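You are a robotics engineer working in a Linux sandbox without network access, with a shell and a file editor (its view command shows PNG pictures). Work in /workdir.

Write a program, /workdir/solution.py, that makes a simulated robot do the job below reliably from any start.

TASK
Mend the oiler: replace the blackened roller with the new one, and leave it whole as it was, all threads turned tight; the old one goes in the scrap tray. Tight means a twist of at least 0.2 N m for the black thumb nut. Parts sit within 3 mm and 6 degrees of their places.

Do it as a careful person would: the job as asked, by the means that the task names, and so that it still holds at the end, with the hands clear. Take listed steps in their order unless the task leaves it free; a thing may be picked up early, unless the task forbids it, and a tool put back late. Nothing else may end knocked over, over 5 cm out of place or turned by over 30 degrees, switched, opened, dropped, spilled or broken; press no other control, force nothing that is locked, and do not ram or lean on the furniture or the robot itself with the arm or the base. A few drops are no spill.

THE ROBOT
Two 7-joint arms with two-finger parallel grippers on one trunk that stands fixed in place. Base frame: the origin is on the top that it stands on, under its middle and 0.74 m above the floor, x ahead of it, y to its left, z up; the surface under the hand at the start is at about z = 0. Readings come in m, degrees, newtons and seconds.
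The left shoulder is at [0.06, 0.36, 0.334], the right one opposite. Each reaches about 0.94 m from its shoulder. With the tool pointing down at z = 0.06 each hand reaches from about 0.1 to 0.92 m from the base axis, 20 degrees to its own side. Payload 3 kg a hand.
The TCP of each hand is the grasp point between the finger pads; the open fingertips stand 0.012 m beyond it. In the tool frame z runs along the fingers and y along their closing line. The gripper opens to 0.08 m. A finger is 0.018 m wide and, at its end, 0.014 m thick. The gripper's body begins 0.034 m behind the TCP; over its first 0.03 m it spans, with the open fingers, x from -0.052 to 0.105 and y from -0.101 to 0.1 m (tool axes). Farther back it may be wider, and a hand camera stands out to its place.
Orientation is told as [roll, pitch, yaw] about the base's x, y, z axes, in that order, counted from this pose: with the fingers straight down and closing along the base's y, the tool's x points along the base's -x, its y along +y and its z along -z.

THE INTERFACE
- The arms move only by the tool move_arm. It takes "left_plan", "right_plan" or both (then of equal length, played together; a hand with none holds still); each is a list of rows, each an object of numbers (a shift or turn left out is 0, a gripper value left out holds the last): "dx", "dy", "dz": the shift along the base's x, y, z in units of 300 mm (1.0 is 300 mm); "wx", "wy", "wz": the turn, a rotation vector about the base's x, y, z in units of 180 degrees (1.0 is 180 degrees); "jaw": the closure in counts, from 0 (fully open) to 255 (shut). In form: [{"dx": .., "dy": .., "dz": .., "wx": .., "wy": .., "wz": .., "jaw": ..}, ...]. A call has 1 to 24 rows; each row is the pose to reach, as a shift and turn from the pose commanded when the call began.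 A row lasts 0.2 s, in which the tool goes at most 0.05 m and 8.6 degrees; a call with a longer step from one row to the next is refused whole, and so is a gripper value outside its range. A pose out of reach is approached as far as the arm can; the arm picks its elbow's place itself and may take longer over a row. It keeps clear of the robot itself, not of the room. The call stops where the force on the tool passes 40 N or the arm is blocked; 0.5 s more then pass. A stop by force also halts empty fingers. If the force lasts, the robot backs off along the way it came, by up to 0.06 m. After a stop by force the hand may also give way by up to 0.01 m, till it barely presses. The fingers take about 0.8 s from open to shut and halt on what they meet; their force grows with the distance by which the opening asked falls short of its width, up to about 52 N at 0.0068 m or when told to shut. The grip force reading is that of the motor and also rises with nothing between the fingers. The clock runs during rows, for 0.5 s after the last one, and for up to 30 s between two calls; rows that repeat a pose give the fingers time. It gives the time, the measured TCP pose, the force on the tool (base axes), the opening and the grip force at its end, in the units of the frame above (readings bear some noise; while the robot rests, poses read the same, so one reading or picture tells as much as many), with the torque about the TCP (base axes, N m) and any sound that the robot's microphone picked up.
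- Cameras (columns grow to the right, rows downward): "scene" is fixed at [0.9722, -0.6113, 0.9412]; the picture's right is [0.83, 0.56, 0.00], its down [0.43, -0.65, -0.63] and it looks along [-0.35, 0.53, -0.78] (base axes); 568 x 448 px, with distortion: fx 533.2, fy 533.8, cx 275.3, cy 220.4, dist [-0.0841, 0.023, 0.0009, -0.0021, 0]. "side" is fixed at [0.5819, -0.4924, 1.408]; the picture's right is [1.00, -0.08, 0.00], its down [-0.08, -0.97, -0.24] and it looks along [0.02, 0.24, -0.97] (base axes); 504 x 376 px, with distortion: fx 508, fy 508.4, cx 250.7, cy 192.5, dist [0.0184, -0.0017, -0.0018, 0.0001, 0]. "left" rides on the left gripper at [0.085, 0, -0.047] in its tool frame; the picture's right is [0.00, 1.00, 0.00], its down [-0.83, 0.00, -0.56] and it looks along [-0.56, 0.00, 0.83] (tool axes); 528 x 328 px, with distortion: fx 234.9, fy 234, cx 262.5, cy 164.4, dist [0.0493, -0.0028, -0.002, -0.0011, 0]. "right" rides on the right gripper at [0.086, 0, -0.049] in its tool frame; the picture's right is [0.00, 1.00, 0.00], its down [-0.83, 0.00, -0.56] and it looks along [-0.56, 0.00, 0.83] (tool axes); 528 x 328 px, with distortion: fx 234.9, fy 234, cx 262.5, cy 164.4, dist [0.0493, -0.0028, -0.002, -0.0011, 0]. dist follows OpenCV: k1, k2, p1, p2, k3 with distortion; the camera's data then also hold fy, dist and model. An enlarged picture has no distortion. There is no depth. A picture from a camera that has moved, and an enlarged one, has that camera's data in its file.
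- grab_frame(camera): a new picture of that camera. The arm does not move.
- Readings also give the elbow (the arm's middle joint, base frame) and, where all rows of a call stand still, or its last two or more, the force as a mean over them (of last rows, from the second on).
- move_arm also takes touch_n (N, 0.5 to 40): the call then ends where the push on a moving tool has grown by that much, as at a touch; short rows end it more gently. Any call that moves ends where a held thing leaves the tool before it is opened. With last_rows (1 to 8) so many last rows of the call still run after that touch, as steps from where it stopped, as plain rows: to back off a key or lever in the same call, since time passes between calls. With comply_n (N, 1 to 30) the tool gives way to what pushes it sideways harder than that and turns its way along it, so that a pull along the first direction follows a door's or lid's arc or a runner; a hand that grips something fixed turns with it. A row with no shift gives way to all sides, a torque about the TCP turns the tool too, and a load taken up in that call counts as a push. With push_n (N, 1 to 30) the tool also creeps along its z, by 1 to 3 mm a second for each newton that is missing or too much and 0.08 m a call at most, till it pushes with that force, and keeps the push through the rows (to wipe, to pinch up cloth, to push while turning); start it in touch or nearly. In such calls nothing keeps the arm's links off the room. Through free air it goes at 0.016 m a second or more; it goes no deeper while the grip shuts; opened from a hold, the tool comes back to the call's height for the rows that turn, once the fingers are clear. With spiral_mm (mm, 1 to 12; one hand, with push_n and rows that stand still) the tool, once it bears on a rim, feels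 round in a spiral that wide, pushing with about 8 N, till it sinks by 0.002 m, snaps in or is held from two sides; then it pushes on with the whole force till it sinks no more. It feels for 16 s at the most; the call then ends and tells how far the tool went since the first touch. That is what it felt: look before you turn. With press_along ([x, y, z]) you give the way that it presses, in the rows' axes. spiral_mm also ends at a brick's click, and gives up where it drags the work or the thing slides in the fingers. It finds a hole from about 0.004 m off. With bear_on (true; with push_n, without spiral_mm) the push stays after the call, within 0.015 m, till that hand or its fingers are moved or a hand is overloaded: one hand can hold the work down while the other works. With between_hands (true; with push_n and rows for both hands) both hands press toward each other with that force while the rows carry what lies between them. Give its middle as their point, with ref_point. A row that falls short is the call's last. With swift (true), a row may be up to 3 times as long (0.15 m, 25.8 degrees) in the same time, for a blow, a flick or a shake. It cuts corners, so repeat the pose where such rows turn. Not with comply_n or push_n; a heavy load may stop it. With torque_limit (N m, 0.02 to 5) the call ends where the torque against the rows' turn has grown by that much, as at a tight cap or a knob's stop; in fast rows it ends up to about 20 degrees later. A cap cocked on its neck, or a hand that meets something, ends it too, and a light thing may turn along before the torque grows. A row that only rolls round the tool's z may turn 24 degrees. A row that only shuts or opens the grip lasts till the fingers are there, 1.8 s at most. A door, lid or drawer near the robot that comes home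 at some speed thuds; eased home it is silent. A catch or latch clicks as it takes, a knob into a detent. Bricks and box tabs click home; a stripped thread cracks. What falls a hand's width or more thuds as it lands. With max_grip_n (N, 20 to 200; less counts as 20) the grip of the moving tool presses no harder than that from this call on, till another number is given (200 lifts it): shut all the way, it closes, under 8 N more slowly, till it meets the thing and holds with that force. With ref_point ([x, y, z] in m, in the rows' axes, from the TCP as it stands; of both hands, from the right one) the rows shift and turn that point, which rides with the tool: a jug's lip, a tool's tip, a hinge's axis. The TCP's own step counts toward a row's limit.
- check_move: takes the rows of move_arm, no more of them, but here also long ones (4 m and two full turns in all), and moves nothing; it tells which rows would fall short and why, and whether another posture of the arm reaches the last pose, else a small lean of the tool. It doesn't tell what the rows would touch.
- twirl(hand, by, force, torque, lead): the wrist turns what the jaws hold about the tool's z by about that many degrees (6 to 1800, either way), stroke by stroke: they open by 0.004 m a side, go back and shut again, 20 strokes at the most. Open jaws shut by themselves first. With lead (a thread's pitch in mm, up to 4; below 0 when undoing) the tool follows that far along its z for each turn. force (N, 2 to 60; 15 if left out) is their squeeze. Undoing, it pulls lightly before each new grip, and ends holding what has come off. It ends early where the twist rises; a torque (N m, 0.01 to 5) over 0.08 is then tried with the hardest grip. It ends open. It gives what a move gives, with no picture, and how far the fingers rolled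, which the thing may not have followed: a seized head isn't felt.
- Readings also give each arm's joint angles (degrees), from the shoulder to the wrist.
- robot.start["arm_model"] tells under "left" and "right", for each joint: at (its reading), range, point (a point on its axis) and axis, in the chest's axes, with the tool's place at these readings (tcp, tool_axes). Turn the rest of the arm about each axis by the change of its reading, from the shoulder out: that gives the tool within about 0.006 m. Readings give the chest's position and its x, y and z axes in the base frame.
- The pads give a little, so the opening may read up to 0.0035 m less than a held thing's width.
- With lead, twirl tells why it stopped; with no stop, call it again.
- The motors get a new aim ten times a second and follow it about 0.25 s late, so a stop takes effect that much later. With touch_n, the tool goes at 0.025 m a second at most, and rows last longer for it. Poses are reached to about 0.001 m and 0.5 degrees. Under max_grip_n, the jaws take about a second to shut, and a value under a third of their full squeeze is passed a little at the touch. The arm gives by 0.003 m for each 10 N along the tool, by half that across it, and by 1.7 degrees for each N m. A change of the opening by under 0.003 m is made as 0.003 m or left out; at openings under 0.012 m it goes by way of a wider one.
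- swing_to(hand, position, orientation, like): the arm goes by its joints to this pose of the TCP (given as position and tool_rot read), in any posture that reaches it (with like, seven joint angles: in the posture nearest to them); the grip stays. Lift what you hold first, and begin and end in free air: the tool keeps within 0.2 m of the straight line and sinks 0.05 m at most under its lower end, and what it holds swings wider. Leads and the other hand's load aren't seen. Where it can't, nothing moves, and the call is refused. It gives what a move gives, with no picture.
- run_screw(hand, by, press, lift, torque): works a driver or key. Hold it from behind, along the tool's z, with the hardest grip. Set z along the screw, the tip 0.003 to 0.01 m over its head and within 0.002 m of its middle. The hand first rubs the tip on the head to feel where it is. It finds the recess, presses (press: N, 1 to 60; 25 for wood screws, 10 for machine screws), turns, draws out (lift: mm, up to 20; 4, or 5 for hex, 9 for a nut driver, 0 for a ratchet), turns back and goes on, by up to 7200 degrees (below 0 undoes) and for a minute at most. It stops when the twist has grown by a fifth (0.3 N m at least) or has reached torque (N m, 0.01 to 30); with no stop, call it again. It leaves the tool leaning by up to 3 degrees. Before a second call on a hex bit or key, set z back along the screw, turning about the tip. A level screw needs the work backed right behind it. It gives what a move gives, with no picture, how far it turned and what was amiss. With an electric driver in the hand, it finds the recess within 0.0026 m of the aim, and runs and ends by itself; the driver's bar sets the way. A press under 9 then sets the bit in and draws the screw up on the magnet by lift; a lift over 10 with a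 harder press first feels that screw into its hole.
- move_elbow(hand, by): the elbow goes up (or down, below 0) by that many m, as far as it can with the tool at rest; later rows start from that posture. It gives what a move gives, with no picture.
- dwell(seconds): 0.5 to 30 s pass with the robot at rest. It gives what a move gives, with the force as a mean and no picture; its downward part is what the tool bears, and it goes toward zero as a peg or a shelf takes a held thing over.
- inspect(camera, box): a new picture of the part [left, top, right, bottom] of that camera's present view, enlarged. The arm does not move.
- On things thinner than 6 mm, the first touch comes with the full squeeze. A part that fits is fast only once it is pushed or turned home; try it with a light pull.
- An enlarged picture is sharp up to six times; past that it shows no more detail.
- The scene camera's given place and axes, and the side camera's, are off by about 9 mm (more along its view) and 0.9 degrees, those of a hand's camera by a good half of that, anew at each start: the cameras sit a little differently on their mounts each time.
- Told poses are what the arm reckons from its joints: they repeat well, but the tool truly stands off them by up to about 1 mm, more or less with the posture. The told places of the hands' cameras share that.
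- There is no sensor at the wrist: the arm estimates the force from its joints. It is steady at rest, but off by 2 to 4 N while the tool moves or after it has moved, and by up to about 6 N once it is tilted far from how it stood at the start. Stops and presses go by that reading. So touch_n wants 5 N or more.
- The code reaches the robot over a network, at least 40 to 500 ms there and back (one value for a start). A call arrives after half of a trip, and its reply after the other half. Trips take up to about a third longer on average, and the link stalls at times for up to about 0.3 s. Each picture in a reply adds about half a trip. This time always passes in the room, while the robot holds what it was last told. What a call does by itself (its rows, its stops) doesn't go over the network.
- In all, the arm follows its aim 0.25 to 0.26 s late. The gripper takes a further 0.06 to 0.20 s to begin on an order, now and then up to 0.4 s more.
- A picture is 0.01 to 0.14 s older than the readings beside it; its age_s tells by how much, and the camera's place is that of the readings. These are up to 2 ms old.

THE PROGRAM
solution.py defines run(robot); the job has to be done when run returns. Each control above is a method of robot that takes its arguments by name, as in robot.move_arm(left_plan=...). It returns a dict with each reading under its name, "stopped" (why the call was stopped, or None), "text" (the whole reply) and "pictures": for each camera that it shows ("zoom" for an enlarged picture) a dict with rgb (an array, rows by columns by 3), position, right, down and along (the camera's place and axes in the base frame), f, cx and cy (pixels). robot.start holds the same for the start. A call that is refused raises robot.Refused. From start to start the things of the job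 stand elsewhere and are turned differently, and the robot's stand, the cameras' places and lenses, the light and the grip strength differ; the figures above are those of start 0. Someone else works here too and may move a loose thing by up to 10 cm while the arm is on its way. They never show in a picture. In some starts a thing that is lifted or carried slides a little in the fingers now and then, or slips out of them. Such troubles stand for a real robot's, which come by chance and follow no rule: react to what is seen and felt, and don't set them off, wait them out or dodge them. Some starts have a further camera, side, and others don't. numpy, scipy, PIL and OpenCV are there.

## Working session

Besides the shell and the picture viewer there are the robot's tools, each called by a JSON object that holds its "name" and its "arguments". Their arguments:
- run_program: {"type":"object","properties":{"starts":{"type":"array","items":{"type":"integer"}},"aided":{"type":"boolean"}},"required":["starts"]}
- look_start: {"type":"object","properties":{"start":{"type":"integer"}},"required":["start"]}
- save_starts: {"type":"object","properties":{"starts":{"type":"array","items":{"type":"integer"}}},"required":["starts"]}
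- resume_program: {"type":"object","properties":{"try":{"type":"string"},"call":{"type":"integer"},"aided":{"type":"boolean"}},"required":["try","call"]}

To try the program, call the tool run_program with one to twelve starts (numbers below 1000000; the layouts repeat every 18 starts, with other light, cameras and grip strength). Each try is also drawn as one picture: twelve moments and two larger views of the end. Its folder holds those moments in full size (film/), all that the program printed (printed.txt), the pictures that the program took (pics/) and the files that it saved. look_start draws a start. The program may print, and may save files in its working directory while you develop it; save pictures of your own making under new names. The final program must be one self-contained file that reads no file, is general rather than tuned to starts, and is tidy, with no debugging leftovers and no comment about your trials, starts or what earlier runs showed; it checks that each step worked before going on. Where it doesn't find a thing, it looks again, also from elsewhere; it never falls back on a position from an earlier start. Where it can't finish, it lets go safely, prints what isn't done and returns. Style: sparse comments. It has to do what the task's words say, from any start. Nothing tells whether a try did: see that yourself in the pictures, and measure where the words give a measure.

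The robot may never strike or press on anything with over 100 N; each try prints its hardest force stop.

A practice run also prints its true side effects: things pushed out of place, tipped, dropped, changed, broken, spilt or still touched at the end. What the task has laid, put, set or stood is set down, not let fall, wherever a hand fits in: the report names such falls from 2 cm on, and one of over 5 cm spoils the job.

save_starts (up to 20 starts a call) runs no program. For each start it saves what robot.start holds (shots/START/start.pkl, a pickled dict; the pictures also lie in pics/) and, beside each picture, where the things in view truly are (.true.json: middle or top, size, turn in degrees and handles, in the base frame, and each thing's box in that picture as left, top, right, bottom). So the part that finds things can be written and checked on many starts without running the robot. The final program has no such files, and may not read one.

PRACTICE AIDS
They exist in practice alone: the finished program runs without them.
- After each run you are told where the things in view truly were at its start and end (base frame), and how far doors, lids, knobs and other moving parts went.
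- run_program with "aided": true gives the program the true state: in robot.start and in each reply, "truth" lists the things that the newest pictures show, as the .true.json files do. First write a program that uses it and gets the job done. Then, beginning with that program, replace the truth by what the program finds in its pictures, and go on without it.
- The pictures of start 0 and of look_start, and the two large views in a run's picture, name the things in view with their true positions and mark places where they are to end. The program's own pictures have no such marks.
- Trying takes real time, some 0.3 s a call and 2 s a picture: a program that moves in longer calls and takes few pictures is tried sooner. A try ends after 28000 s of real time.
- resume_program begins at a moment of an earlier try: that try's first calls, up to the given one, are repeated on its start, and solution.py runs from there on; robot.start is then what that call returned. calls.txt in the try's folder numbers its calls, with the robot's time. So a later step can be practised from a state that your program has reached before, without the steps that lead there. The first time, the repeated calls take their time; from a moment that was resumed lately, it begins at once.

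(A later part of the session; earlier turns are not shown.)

View /tmp/b.png

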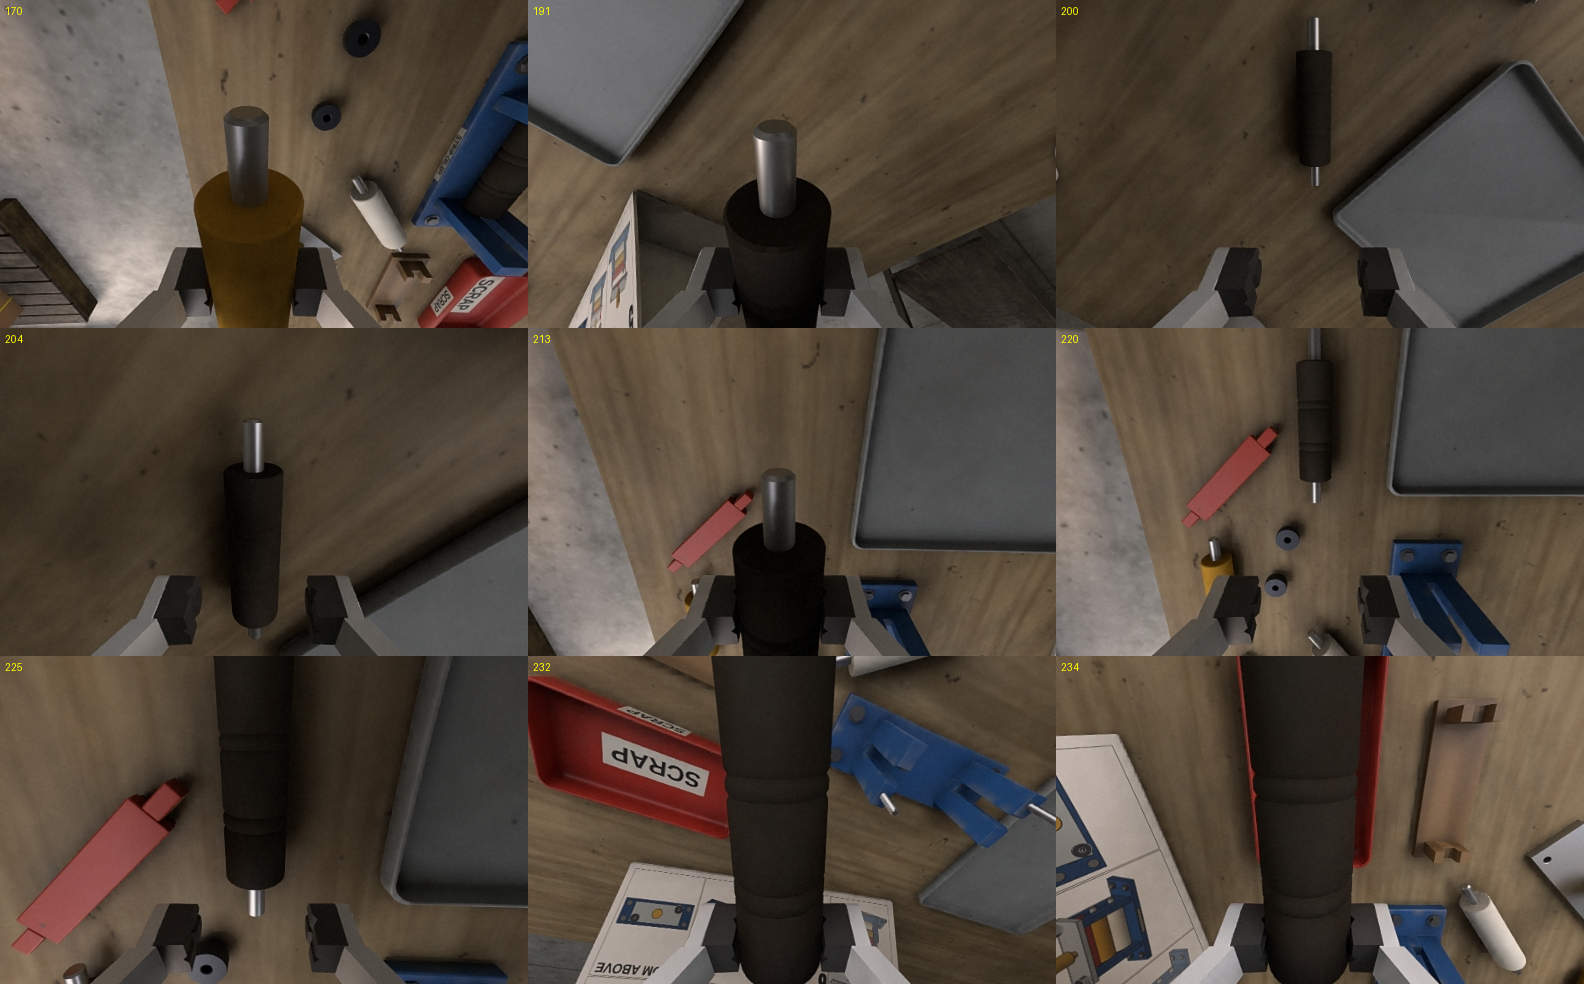

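```bash
cd /workdir; sed -n 1,560p solution.py
```

```text
"""Mends the strip oiler: takes it apart, swaps the lower roller and builds it up again."""
from contextlib import contextmanager, suppress
from copy import copy
from dataclasses import dataclass, replace
from itertools import islice

import cv2
import numpy as np
from scipy.optimize import differential_evolution
from scipy.spatial import ConvexHull, KDTree
from scipy.spatial.transform import Rotation

CARRY = 0.165       # height of the TCP at which a held part clears the whole oiler
HIGH = 0.36         # height of the TCP at which the hand clears the leaflet
STEEPEST = 47       # degrees by which the hand may lean
TIGHT = 0.2         # the twist, in N m, that a thumb nut has to take


class Mishap(Exception):
    """A step did not work, but may be tried again."""


class Failure(Exception):
    """The job cannot go on."""


# ---------------------------------------------------------------- geometry

def frame(place=(0, 0, 0), yaw=0.0):
    pose = np.eye(4)
    pose[:3, :3] = Rotation.from_euler('z', yaw, degrees=True).as_matrix()
    pose[:len(place), 3] = place
    return pose


def motion(step):
    """Pose from a shift (m) and a rotation vector (rad)."""
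    pose = frame(step[:3])
    pose[:3, :3] = Rotation.from_rotvec(step[3:]).as_matrix()
    return pose


def turned(roll=0.0, pitch=0.0, yaw=0.0):
    return frame(yaw=yaw) @ motion((0, 0, 0, 0, np.radians(pitch), 0)) @ motion((0, 0, 0, np.radians(roll), 0, 0))


def flattened(pose):
    return frame(pose[:2, 3], yaw_of(pose))


def lifted(pose, by):
    return frame((0, 0, by)) @ pose


def backed(pose, by):
    return pose @ frame((0, 0, by))


def at_height(pose, height):
    return lifted(pose, height - pose[2, 3])


def apply(pose, points):
    return np.asarray(points, float) @ pose[:3, :3].T + pose[:3, 3]


def yaw_of(pose):
    return np.degrees(np.arctan2(pose[1, 0], pose[0, 0]))


def tilt_of(pose):
    return np.degrees(np.arccos(np.clip(pose[2, 2], -1, 1)))


def wrap(angle, period=360):
    return (angle + period / 2) % period - period / 2


def lattice(*axes):
    return np.stack(np.meshgrid(*axes, indexing='ij'), -1).reshape(-1, len(axes))


inverse = np.linalg.inv
norm = np.linalg.norm


class Solid:
    """The convex hull of some corners, with sample points along its edges."""

    def __init__(self, corners):
        hull = ConvexHull(corners)
        self.corners = hull.points
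        self.planes = np.unique(hull.equations.round(7), axis=0)
        samples = []
        for i, k in np.ndindex(hull.neighbors.shape):
            sides = hull.equations[[i, hull.neighbors[i, k]]]
            bend = sides[0, :3] @ sides[1, :3]
            if i < hull.neighbors[i, k] and bend < 0.9999:
                a, b = hull.points[np.delete(hull.simplices[i], k)]
                count = int(np.ceil(norm(b - a) / 0.002))
                samples += [(*(a + (b - a) * (n + 0.5) / count), *(b - a) / norm(b - a), *sides.ravel(), bend)
                            for n in range(count)]
        samples = np.array(samples)
        self.samples, self.sides, self.sharp = samples[:, :6], samples[:, 6:14].reshape(-1, 2, 4), samples[:, 14] < 0.5

    def edges(self, eye):
        facing = self.sides @ np.r_[eye, 1] > 0
        return self.samples[facing.any(1) & (self.sharp | ~facing.all(1))]

    def hides(self, points, eye):
        rate = (eye - points) @ self.planes[:, :3].T + 1e-12
        cross = -(points @ self.planes[:, :3].T + self.planes[:, 3] + 0.0002) / rate
        return np.where(rate < 0, cross, 0).max(1).clip(0) < np.where(rate > 0, cross, 1).min(1)


def box(x, y, z):
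    """A box between two values along each axis; a single value is a half width."""
    return Solid(lattice(*[(-span, span) if np.isscalar(span) else span for span in (x, y, z)]))


def rod(radius, ends, chamfer=0.0, centre=(0, 0), axis=2):
    angles = np.linspace(0, 2 * np.pi, 36 if radius > 0.008 else 20, endpoint=False)
    circle = np.c_[np.cos(angles), np.sin(angles)]
    rings = {(ends[0], radius - chamfer), (ends[0] + chamfer, radius),
             (ends[1] - chamfer, radius), (ends[1], radius - chamfer)}
    return Solid(np.vstack([np.insert(centre + r * circle, axis, level, 1) for level, r in sorted(rings)]))


def corners(shape, pose=np.eye(4)):
    return apply(pose, np.vstack([solid.corners for solid in shape]))


def wires(shape, pose):
    return apply(pose, np.vstack([solid.samples[::3, :3] for solid in shape]))


def overlap(points, things):
    """How deep the points lie in the table or in any of the things, each a shape and a pose."""
    depths = [-(apply(inverse(pose), points) @ solid.planes[:, :3].T + solid.planes[:, 3]).max(1).min()
              for shape, pose in things for solid in shape]
    return max(-points[:, 2].min(), *depths)


def contour(shape, eye, stride):
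    """The points of a shape's edges that are seen from the eye, and their directions."""
    edges = np.vstack([solid.edges(eye) for solid in shape])[::stride]
    for solid in shape:
        edges = edges[~solid.hides(edges[:, :3], eye)]
    return np.hsplit(edges if len(edges) else shape[0].samples[:1], 2)


# ---------------------------------------------------------------- the things of the job

@dataclass(eq=False)
class Part:
    """A loose thing; its origin is the middle of its underside, with x along its length."""
    name: str
    colour: tuple           # least and most log(R/G), log(B/G) and log(G), counted from the table's
    shape: list
    patch: tuple            # half length and half width of the coloured area seen from above
    middle: float           # height of that area
    width: float = 0.0      # between the fingers
    grasp: float = 0.0      # height of the TCP over the origin
    falls: tuple = ()       # the rolls, pitches and yaws with which it may lie after a fall
    rests: tuple = ()       # the rolls and pitches at which it can stand, each with the tilt from which it settles
    proof: float = 0.58     # the share of its edges that has to be seen where it lies after a fall
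    pose: np.ndarray = None
    seat: np.ndarray = None
    lost: bool = False      # the pose is only a guess

    @property
    def long(self):
        return self.patch[0] > self.patch[1]

    @property
    def opening(self):
        return self.width + 0.012

    @property
    def seated(self):
        return self.pose is self.seat and not self.lost

    @property
    def on_table(self):
        return self.pose is not None and self.pose[2, 3] == 0 and self.pose[2, 2] > 0.9999 and not self.lost

    def place(self, pose):
        """Takes a measured pose, made exact where the part is in its seat or stands on the table."""
        if self.shape is ROLLER:
            spin = np.degrees(np.arctan2(pose[2, 1], pose[2, 2]))
            pose = pose @ frame((0, 0, 0.015)) @ turned(roll=-spin) @ frame((0, 0, -0.015))
        if self.pose is not None and pose[:3, 0] @ self.pose[:3, 0] < 0:
            pose = pose @ frame(yaw=180)
        middle, error = apply(pose, (0, 0, self.middle)), inverse(self.seat) @ pose
        if tilt_of(pose) < 12 and abs(pose[2, 3]) < 0.003:
            pose = frame(middle[:2], yaw_of(pose))
        elif tilt_of(pose) < (12 if self.shape is NUT else 4):
            if norm(error[:3, 3]) < 0.004 and (self.shape is NUT or abs(error[1, 0]) < 0.07):
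                pose = self.seat
            elif self.shape is NUT:
                pose = frame(middle - (0, 0, self.middle))
        self.pose, self.lost = pose, False


SHEEN = ((-0.08, -0.16, -1.3), (0.08, 0.15, 0.8))
WOOD = ((-0.055, -0.12, -1.3), (0.055, 0.09, 0.6))
WHITE = ((-0.24, 0.06, 0.0), (-0.02, 0.36, 2.0))
YELLOW = ((0.0, -2.0, -1.3), (0.45, -0.35, 2.0))
BRASS = ((0.0, -2.0, -1.8), (0.6, -0.25, 2.0))
RED = ((0.4, -0.5, -2.2), (1.6, 0.6, 1.0))
BLUE = ((-1.3, 0.48, -2.0), (-0.3, 1.5, 1.0))
STEEL = ((-0.3, 0.1, -0.9), (-0.04, 0.45, 2.0))
BLACK = ((-0.36, 0.14, -3.0), (-0.06, 0.6, 0.1))
SOOT = ((-0.2, -0.05, -3.0), (0.12, 0.4, -0.4))

STUDS = np.array([[-0.057, -0.018], [0.057, 0.018]])
STUD_TOP, POST_TOP, BASE_TOP, TRAY_FLOOR = 0.118, 0.092, 0.0095, 0.004
PEAKS = [(0, 0, 0.138), (*STUDS[0], STUD_TOP), (*STUDS[1], STUD_TOP)]
THREAD, LEAD, LOOSE = 0.006, 0.00075, 0.033     # a nut's whole travel, its travel in a stroke, an opening clear of it
BASE = [box(0.1, 0.036, (0, BASE_TOP))]
PLATE = lattice(np.arange(-0.096, 0.097, 0.008), np.arange(-0.032, 0.033, 0.008), [BASE_TOP])
POSTS = [box((x, x + 0.013), (y, y + 0.0225), (BASE_TOP, POST_TOP))
         for x in (-0.0635, 0.0505) for y in (-0.028, 0.0055)]
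FRAME = BASE + POSTS + [rod(0.003, (POST_TOP, STUD_TOP), centre=stud) for stud in STUDS]
ROLLER = [rod(radius, ends, 0.001, (0, 0.015), axis=0)
          for radius, ends in ((0.015, (-0.048, 0.048)), (0.005, (0.0475, 0.072)), (0.005, (-0.072, -0.0475)))]
WICK = [box(0.0478, 0.0118, (0.005, 0.0148)), box(0.046, 0.01, (0, 0.005)),
        box((0.0478, 0.0658), 0.005, (0.005, 0.0148)), box((-0.0658, -0.0478), 0.005, (0.005, 0.0148))]
TRAY = [box(0.055, 0.018, (TRAY_FLOOR, TRAY_FLOOR + 0.0002)), box(0.099, 0.0535, (0.0288, 0.029))]


def bridge_shape(z=0.0):
    return [box(0.07, 0.028, (z, z + 0.008)), rod(0.012, (z + 0.013, z + 0.042), 0.001),
            rod(0.014, (z + 0.042, z + 0.046), 0.001)]


def nut_shape(z=0.0, centre=(0, 0)):
    return [rod(0.012, (z + 0.004, z + 0.014), centre=centre)]


BRIDGE = bridge_shape() + [rod(0.0034, (0.0078, 0.008), centre=stud) for stud in STUDS]
NUT = nut_shape() + [rod(0.007, (0, 0.004)), rod(0.0033, (0, 0.0002)), rod(0.0033, (0.0138, 0.014))]
WHOLE = BASE + POSTS + bridge_shape(POST_TOP) + nut_shape(0.1, STUDS[0]) + nut_shape(0.1, STUDS[1])


def roller(name, colour):
    return Part(name, colour, ROLLER, (0.048, 0.015), 0.018, 0.03, 0.018, ([0], range(-40, 41, 10), [0]), [(0, 0, 15)])


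def wick_bar():
    return Part('wick bar', RED, WICK, (0.056, 0.011), 0.009, 0.024, 0.014,
                (range(0, 360, 45), range(-45, 46, 15), [0]),
                [(0, 0, 15), (90, 0, 0), (-90, 0, 0), (0, 90, 0), (0, -90, 0)], 0.52)


def bridge():
    return Part('bridge', BRASS, BRIDGE, (0.014, 0.014), 0.03, 0.028, 0.032,
                (range(-120, 121, 20), range(-30, 31, 15), range(0, 180, 12)), [(0, 0, 50)], 0.45)


def thumb_nut(which):
    return Part(f'{which} thumb nut', BLACK, NUT, (0.0115, 0.0115), 0.009, 0.024, 0.0145,
                ([0], range(0, 181, 45), range(0, 360, 60)), [(0, 0, 30), (0, 90, 20), (0, -90, 20)], 0.62)


def fingers(opening):
    """The fingers in the hand's frame: origin at the TCP, z up, and x the way that its camera looks."""
    profile = ((0.002, -0.013), (0.016, -0.013), (0.031, 0.025), (0.031, 0.04), (0.002, 0.04))
    return [Solid([(x, side * (opening / 2 + y), z) for x in (-0.0105, 0.0105) for y, z in profile])
            for side in (-1, 1)]


# ---------------------------------------------------------------- pictures

WORKSPACE = lattice(np.arange(0.2, 0.9, 0.005), np.arange(-0.5, 0.5, 0.005), [0.02]).reshape(140, -1, 3)


class View:
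    """A picture with its camera; the mount is the correction of the camera's told place."""

    def __init__(self, picture, mount=np.eye(4), wood=None):
        self.rgb = np.asarray(picture['rgb'], np.float32)
        self.smooth = cv2.GaussianBlur(self.rgb, (0, 0), 0.7)
        self.told = frame(picture['position'])
        self.told[:3, :3] = np.array([picture['right'], picture['down'], picture['along']]).T
        self.mount = mount
        self.focal = np.array([picture['f'], picture.get('fy', picture['f'])])
        self.centre = np.array([picture['cx'], picture['cy']])
        self.dist = picture.get('dist', np.zeros(5))
        self.usable = np.zeros(self.rgb.shape[:2], np.uint8)
        self.usable[2:-2, 2:-2] = 1
        self.screens = []
        self.balance(wood)

    def balance(self, wood=None):
        """Counts colours from that of the table, which is the warmest of the large areas ahead of the robot."""
        red, green, blue = np.moveaxis(np.log(self.smooth + 4), 2, 0)
        tint = np.dstack([red - green, blue - green, green])
        if wood is None:
            pixels = self.project(WORKSPACE[::2, ::2])
            ahead = self.shows(pixels)
            samples = self.sample(tint, pixels)[ahead] if ahead.sum() > 50 else tint.reshape(-1, 3)
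            warmth = samples[:, 0] - samples[:, 1]
            wood = np.median(samples[np.abs(warmth - np.percentile(warmth, 70, method='lower')) < 0.13], 0)
        self.wood, self.tint = wood, tint - wood
        wooden = self.coloured(SHEEN)[..., None]
        nearby = cv2.blur(np.dstack([self.tint * wooden, wooden]), (71, 71))
        self.tint -= np.maximum(nearby[..., :3] / (nearby[..., 3:] + 0.03), -0.25)

    @property
    def pose(self):
        return self.told @ self.mount

    def project(self, points, nudge=np.eye(4)):
        local = apply(inverse(self.pose @ nudge), points)
        x, y = np.moveaxis(local[..., :2] / np.maximum(local[..., 2:], 1e-3), -1, 0).clip(-3, 3)
        k1, k2, p1, p2 = self.dist[:4]
        r = x * x + y * y
        gain = 1 + k1 * r.clip(0, 2) + k2 * r.clip(0, 2) ** 2
        bent = np.stack([x * gain + 2 * p1 * x * y + p2 * (r + 2 * x * x),
                         y * gain + 2 * p2 * x * y + p1 * (r + 2 * y * y)], -1)
        return bent * self.focal + self.centre

    def coloured(self, colour):
        return ((self.tint > colour[0]) & (self.tint < colour[1])).all(2).astype(np.float32)

    def without(self, shape, pose, margin=1):
        """This view with whatever the shape covers left out."""
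        view = copy(self)
        view.usable = self.usable.copy()
        for solid in shape:
            outline = cv2.convexHull(self.project(apply(pose, solid.corners)).astype(np.int32))
            cv2.fillConvexPoly(view.usable, outline, 0)
            cv2.polylines(view.usable, [outline], True, 0, margin)
        return view

    def behind(self, things):
        """This view with the knowledge that these things, each a shape and a pose, hide what is behind them."""
        view = copy(self)
        view.screens = [(solid, inverse(pose)) for shape, pose in things for solid in shape]
        return view

    @staticmethod
    def sample(image, pixels, how=cv2.INTER_LINEAR):
        return cv2.remap(image, pixels.astype(np.float32), None, how)

    def shows(self, pixels):
        return self.sample(self.usable, pixels, cv2.INTER_NEAREST) > 0

    def sees(self, points):
        seen = self.shows(self.project(points)[None])[0]
        for solid, into in self.screens:
            seen &= ~solid.hides(apply(into, points), apply(into, self.pose[:3, 3]))
        return seen


class Probe:
    """The contrast of pictures across the edges of a shape, within some pixels of where they should be."""

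    def __init__(self, views, shape, pose, reach, stride=1):
        self.steps = np.arange(-reach - 1, reach + 1.1, 0.5)
        self.lines, contrast = [], []
        for view in views:
            points, tangents = contour(shape, apply(inverse(pose), view.pose[:3, 3]), stride)
            keep = view.sees(apply(pose, points))
            keep[0] = True
            pixels = view.project(apply(pose, points[keep]))
            along = view.project(apply(pose, (points + 1e-4 * tangents)[keep])) - pixels
            along /= norm(along, axis=1)[:, None] + 1e-12
            across = along[:, ::-1] * [1, -1]
            line = pixels[:, None] + self.steps[:, None] * across[:, None]
            colour = sum(view.sample(view.smooth, line + k * along[:, None]) for k in (-1.5, 0, 1.5)) / 3
            slope = norm(np.gradient(colour, 0.5, axis=1), axis=2) * 100 / (colour.mean(2) + 40)
            contrast.append(slope * view.shows(line))
            self.lines.append((view, points[keep], pixels, across))
        self.contrast = np.vstack(contrast)

    def shift(self, pose, nudge=np.eye(4)):
        return np.hstack([((view.project(apply(pose, points), nudge) - pixels) * across).sum(1)
                          for view, points, pixels, across in self.lines])

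    def peaks(self):
        """Offset and weight of the best edge along each search line."""
        c = self.contrast
        left, middle, right = c[:, :-2], c[:, 1:-1], c[:, 2:]
        steps = self.steps[1:-1]
        merit = ((middle > left) & (middle >= right)) * middle / (middle + 8) * np.exp(-(steps / steps[-1]) ** 2)
        rows, best = np.arange(len(c)), merit.argmax(1)
        left, middle, right = left[rows, best], middle[rows, best], right[rows, best]
        offset = steps[best] + (0.25 * (left - right) / np.minimum(left - 2 * middle + right, -1e-6)).clip(-0.25, 0.25)
        return offset, (merit.max(1) > 0) * middle ** 2 / (middle ** 2 + 16)

    def support(self):
        offset, weight = self.peaks()
        return float(np.mean(weight * np.exp(-offset ** 2 / 2))) if len(offset) >= 12 else 0.0


def derivative(function, spread):
    return np.array([function(step) - function(-step) for step in np.diag(spread) * 0.01]).T * 50


def solve(residual, weight, spread, scale):
    """Robust least squares; spread is the expected size of each unknown."""
    slope, start = derivative(residual, spread), residual(np.zeros(len(spread)))
    step = np.zeros(len(spread))
    for _ in range(8):
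        trust = weight / (1 + ((start + slope @ step) / scale) ** 2)
        step = -np.linalg.solve(slope.T @ (slope * trust[:, None]) + np.eye(len(step)), slope.T @ (trust * start))
    return step * spread


def spread_of(shift, turn):
    return np.r_[np.broadcast_to(shift, 3), np.radians(np.broadcast_to(turn, 3))]


def search(views, shape, pose, spread, count):
    """Distinct poses within the spread at which the shape's edges meet the most contrast."""
    draws = np.random.default_rng(0).uniform(-1, 1, (2500, 6))
    probe = Probe(views, shape, pose, 40, len(views))
    slope = derivative(lambda step: probe.shift(pose @ motion(step)), spread)
    blur = max(1.0, 0.08 * np.median(norm(slope, axis=1)))
    merit = cv2.GaussianBlur(probe.contrast / (probe.contrast + 8), (0, 1), 2 * blur)
    shifts = draws @ slope.T
    cells = (2 * (shifts - probe.steps[0])).round().astype(int).clip(0, len(probe.steps) - 1)
    merit = merit[np.arange(len(merit)), cells].mean(1)
    for _ in range(count):
        best = merit.argmax()
        merit[np.abs(shifts - shifts[best]).mean(1) < 1.5 * blur] = 0
        yield pose @ motion(draws[best] * spread)


def refine(views, shape, pose, spread, stride=1):
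    pose = next(search(views, shape, pose, spread * 0.3, 1))
    for reach in (4, 2.5, 2):
        probe = Probe(views, shape, pose, reach, stride)
        offset, weight = probe.peaks()
        pose = pose @ motion(solve(lambda step: probe.shift(pose @ motion(step)) - offset, weight, spread, reach / 4))
    return pose, Probe(views, shape, pose, 2, stride).support()


def best_of(sightings):
    return max(sightings, key=lambda sighting: sighting[1], default=(None, 0))


def fit(views, shape, guess, spread, tries=3):
    """The pose of a shape near a guess, and the share of its edges that the pictures bear out."""
    starts = [guess, *search(views, shape, guess, spread, tries)]
    return best_of(refine(views, shape, start, spread) for start in starts)


def patches(views, colour, patch, heights, centre, radius, count):
    """Places near the centre where a patch of that colour and size stands out, each with its score."""
    cell = max(0.002, radius / 160)
    steps = np.arange(-radius, radius, cell)
    points = lattice(centre[0] + steps, centre[1] + steps, [0]).reshape(len(steps), -1, 3)
    size = int((np.hypot(*patch[:2]) + 0.016) / cell)
    around = lattice(*[np.arange(-size, size + 1) * cell] * 2, [0]).reshape(2 * size + 1, -1, 3)
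    kernels = {}
    for yaw in np.arange(0, 180, 7.5) if patch[0] > patch[1] else [0]:
        beyond = (np.abs(apply(frame(yaw=-yaw), around)[..., :2]) - patch[:2]).max(2)
        inside, ring = beyond < 0, (beyond > 0.004) & (beyond < 0.014)
        kernels[yaw] = inside / inside.sum() - ring / ring.sum()
    masks = [(2 * view.coloured(colour) - 1) * view.usable for view in views]
    best, where = np.zeros(points.shape[:2]), np.zeros((*points.shape[:2], 2))
    for height in heights:
        match = np.mean([view.sample(mask, view.project(points + (0, 0, height))) for view, mask in zip(views, masks)], 0)
        for yaw, kernel in kernels.items():
            score = cv2.filter2D(match, -1, kernel, borderType=0) / 2
            where[score > best] = height, yaw
            best = np.maximum(best, score)
    for _ in range(count):
        at = np.unravel_index(best.argmax(), best.shape)
        if best[at] < 0.3 / np.sqrt(len(views)):
            return
        yield frame((*points[at][:2], where[at][0]), where[at][1]), best[at]
        best[norm(points - points[at], axis=2) < 1.5 * patch[0]] = 0


def find(view, part, centre, radius):
    """Sightings of a long part that stands upright on the table, as (pose, quality)."""
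    for place, score in patches([view], part.colour, part.patch, [part.middle], centre, radius, 3):
        pose, support = fit([view], part.shape, at_height(place, 0), spread_of((0.008, 0.008, 0.001), (0, 0, 8)), 2)
        yield pose, np.sqrt(support * score)


def likely_poses(views, part, place, count=30):
    """The ways for a fallen part to lie at a patch of its colour that agree best with the colours round it."""
    points = np.vstack([0.8 * solid.samples[::5, :3] + 0.2 * solid.corners.mean(0) for solid in part.shape])
    shifts = np.arange(-0.036, 0.037, 0.006) if part.long else [0]
    poses = np.array([[place @ turned(*angles) @ frame((shift, 0, -part.middle)) for shift in shifts]
                      for angles in lattice(*part.falls)])
    points = np.array([apply(pose, points) for pose in poses.reshape(-1, 4, 4)])
    score = -10.0 * (points[..., 2].min(1) < -0.01)
    for view in views:
        mask = np.maximum(view.coloured(part.colour), view.coloured(STEEL) * (part.shape is BRIDGE))
        score = score + view.sample(cv2.GaussianBlur(mask, (0, 0), 1.5), view.project(points)).mean(1)
    score = score.reshape(poses.shape[:2])
    return [poses[k, score[k].argmax()] for k in np.argsort(-score.max(1))[:count]]


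def identify(views, part, guesses, things):
    """The pose near one of the guesses that the pictures bear out best, in plain view and not inside other things."""
    def credit(pose, support):
        in_view = np.mean([view.sees(wires(part.shape, pose)) for view in views])
        return pose, support * min(2 * in_view, 1) - 60 * max(overlap(corners(part.shape, pose), things) - 0.0015, 0)

    spread = spread_of((0.006, 0.005, 0.006), (15, 10, 10))
    return best_of(credit(*fit(views, part.shape, guess, spread, 1)) for guess in guesses)


def calibrate(views, shape, guesses):
    """Joint fit of a standing shape's pose and the mount of the hand camera that saw it."""
    pose, mount = frame(guesses[0][:2, 3], yaw_of(guesses[0])), views[0].mount
    spread = np.r_[spread_of((0.02, 0.02, 0), (0, 0, 5)), spread_of(0.01, 2)]
    for reach in (2, 3, 3, 2, 2):
        probes = [Probe([view], shape, guess, reach) for view, guess in zip(views, guesses)]
        offset, weight = np.hstack([probe.peaks() for probe in probes])

        def residual(step):
            moved, nudge = pose @ motion(step[:6]), motion(step[6:])
            return np.hstack([probe.shift(moved, nudge) for probe in probes]) - offset

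        step = solve(residual, weight, spread, reach / 3)
        pose, mount = pose @ motion(step[:6]), mount @ motion(step[6:])
        guesses = [pose] * len(views)
        for view in views:
            view.mount = mount
    return pose, mount, np.median([Probe([view], shape, pose, 2).support() for view in views])


class Table:
    """A map of how high the things on the table may stand; what has not been seen counts as cluttered."""
    CELL, CLUTTER, TALL = 0.0025, 0.033, 0.3

    def __init__(self, centre):
        steps = np.arange(-0.55, 0.55, self.CELL)
        self.points = lattice(centre[0] + steps, centre[1] + steps, [0]).reshape(len(steps), -1, 3)
        self.height = np.full(self.points.shape[:2], self.CLUTTER)

    def blobs(self, mask, area):
        _, labels, stats, _ = cv2.connectedComponentsWithStats(mask.astype(np.uint8))
        return mask & (stats[:, cv2.CC_STAT_AREA] * self.CELL ** 2 > area)[labels]

    def update(self, view, overview=False):
        """Enters what a view shows; only an overview tells what is tall, that is, large and white."""
        pixels = view.project(self.points)
        eye = view.pose[:3, 3]
        seen = view.shows(pixels) & (norm(self.points[..., :2] - eye[:2], axis=2) < 1.5 * eye[2])
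        seen = (cv2.erode(seen.astype(np.uint8), np.ones((3, 3))) > 0) & (overview | (self.height < self.TALL))
        tint = cv2.GaussianBlur(view.sample(view.tint, pixels), (0, 0), 0.8)
        edged = np.hypot(*np.gradient(tint[..., 2])) > 0.12
        cluttered = self.blobs(seen & (edged | ((tint < WOOD[0]) | (tint > WOOD[1])).any(2)), 1.5e-4)
        self.height[seen & ~cluttered] = 0
        self.height[cluttered] = np.maximum(self.height[cluttered], self.CLUTTER)
        if overview:
            white = (cluttered & (tint[..., 2] > 0.38) & (tint[..., 0] < 0.02)).astype(np.uint8)
            tall = self.blobs(cv2.morphologyEx(white, cv2.MORPH_CLOSE, np.ones((5, 5))) > 0, 0.015)
            for outline in cv2.findContours(tall.astype(np.uint8), cv2.RETR_EXTERNAL, cv2.CHAIN_APPROX_SIMPLE)[0]:
                cv2.fillConvexPoly(self.height, cv2.convexHull(outline), self.TALL)
```

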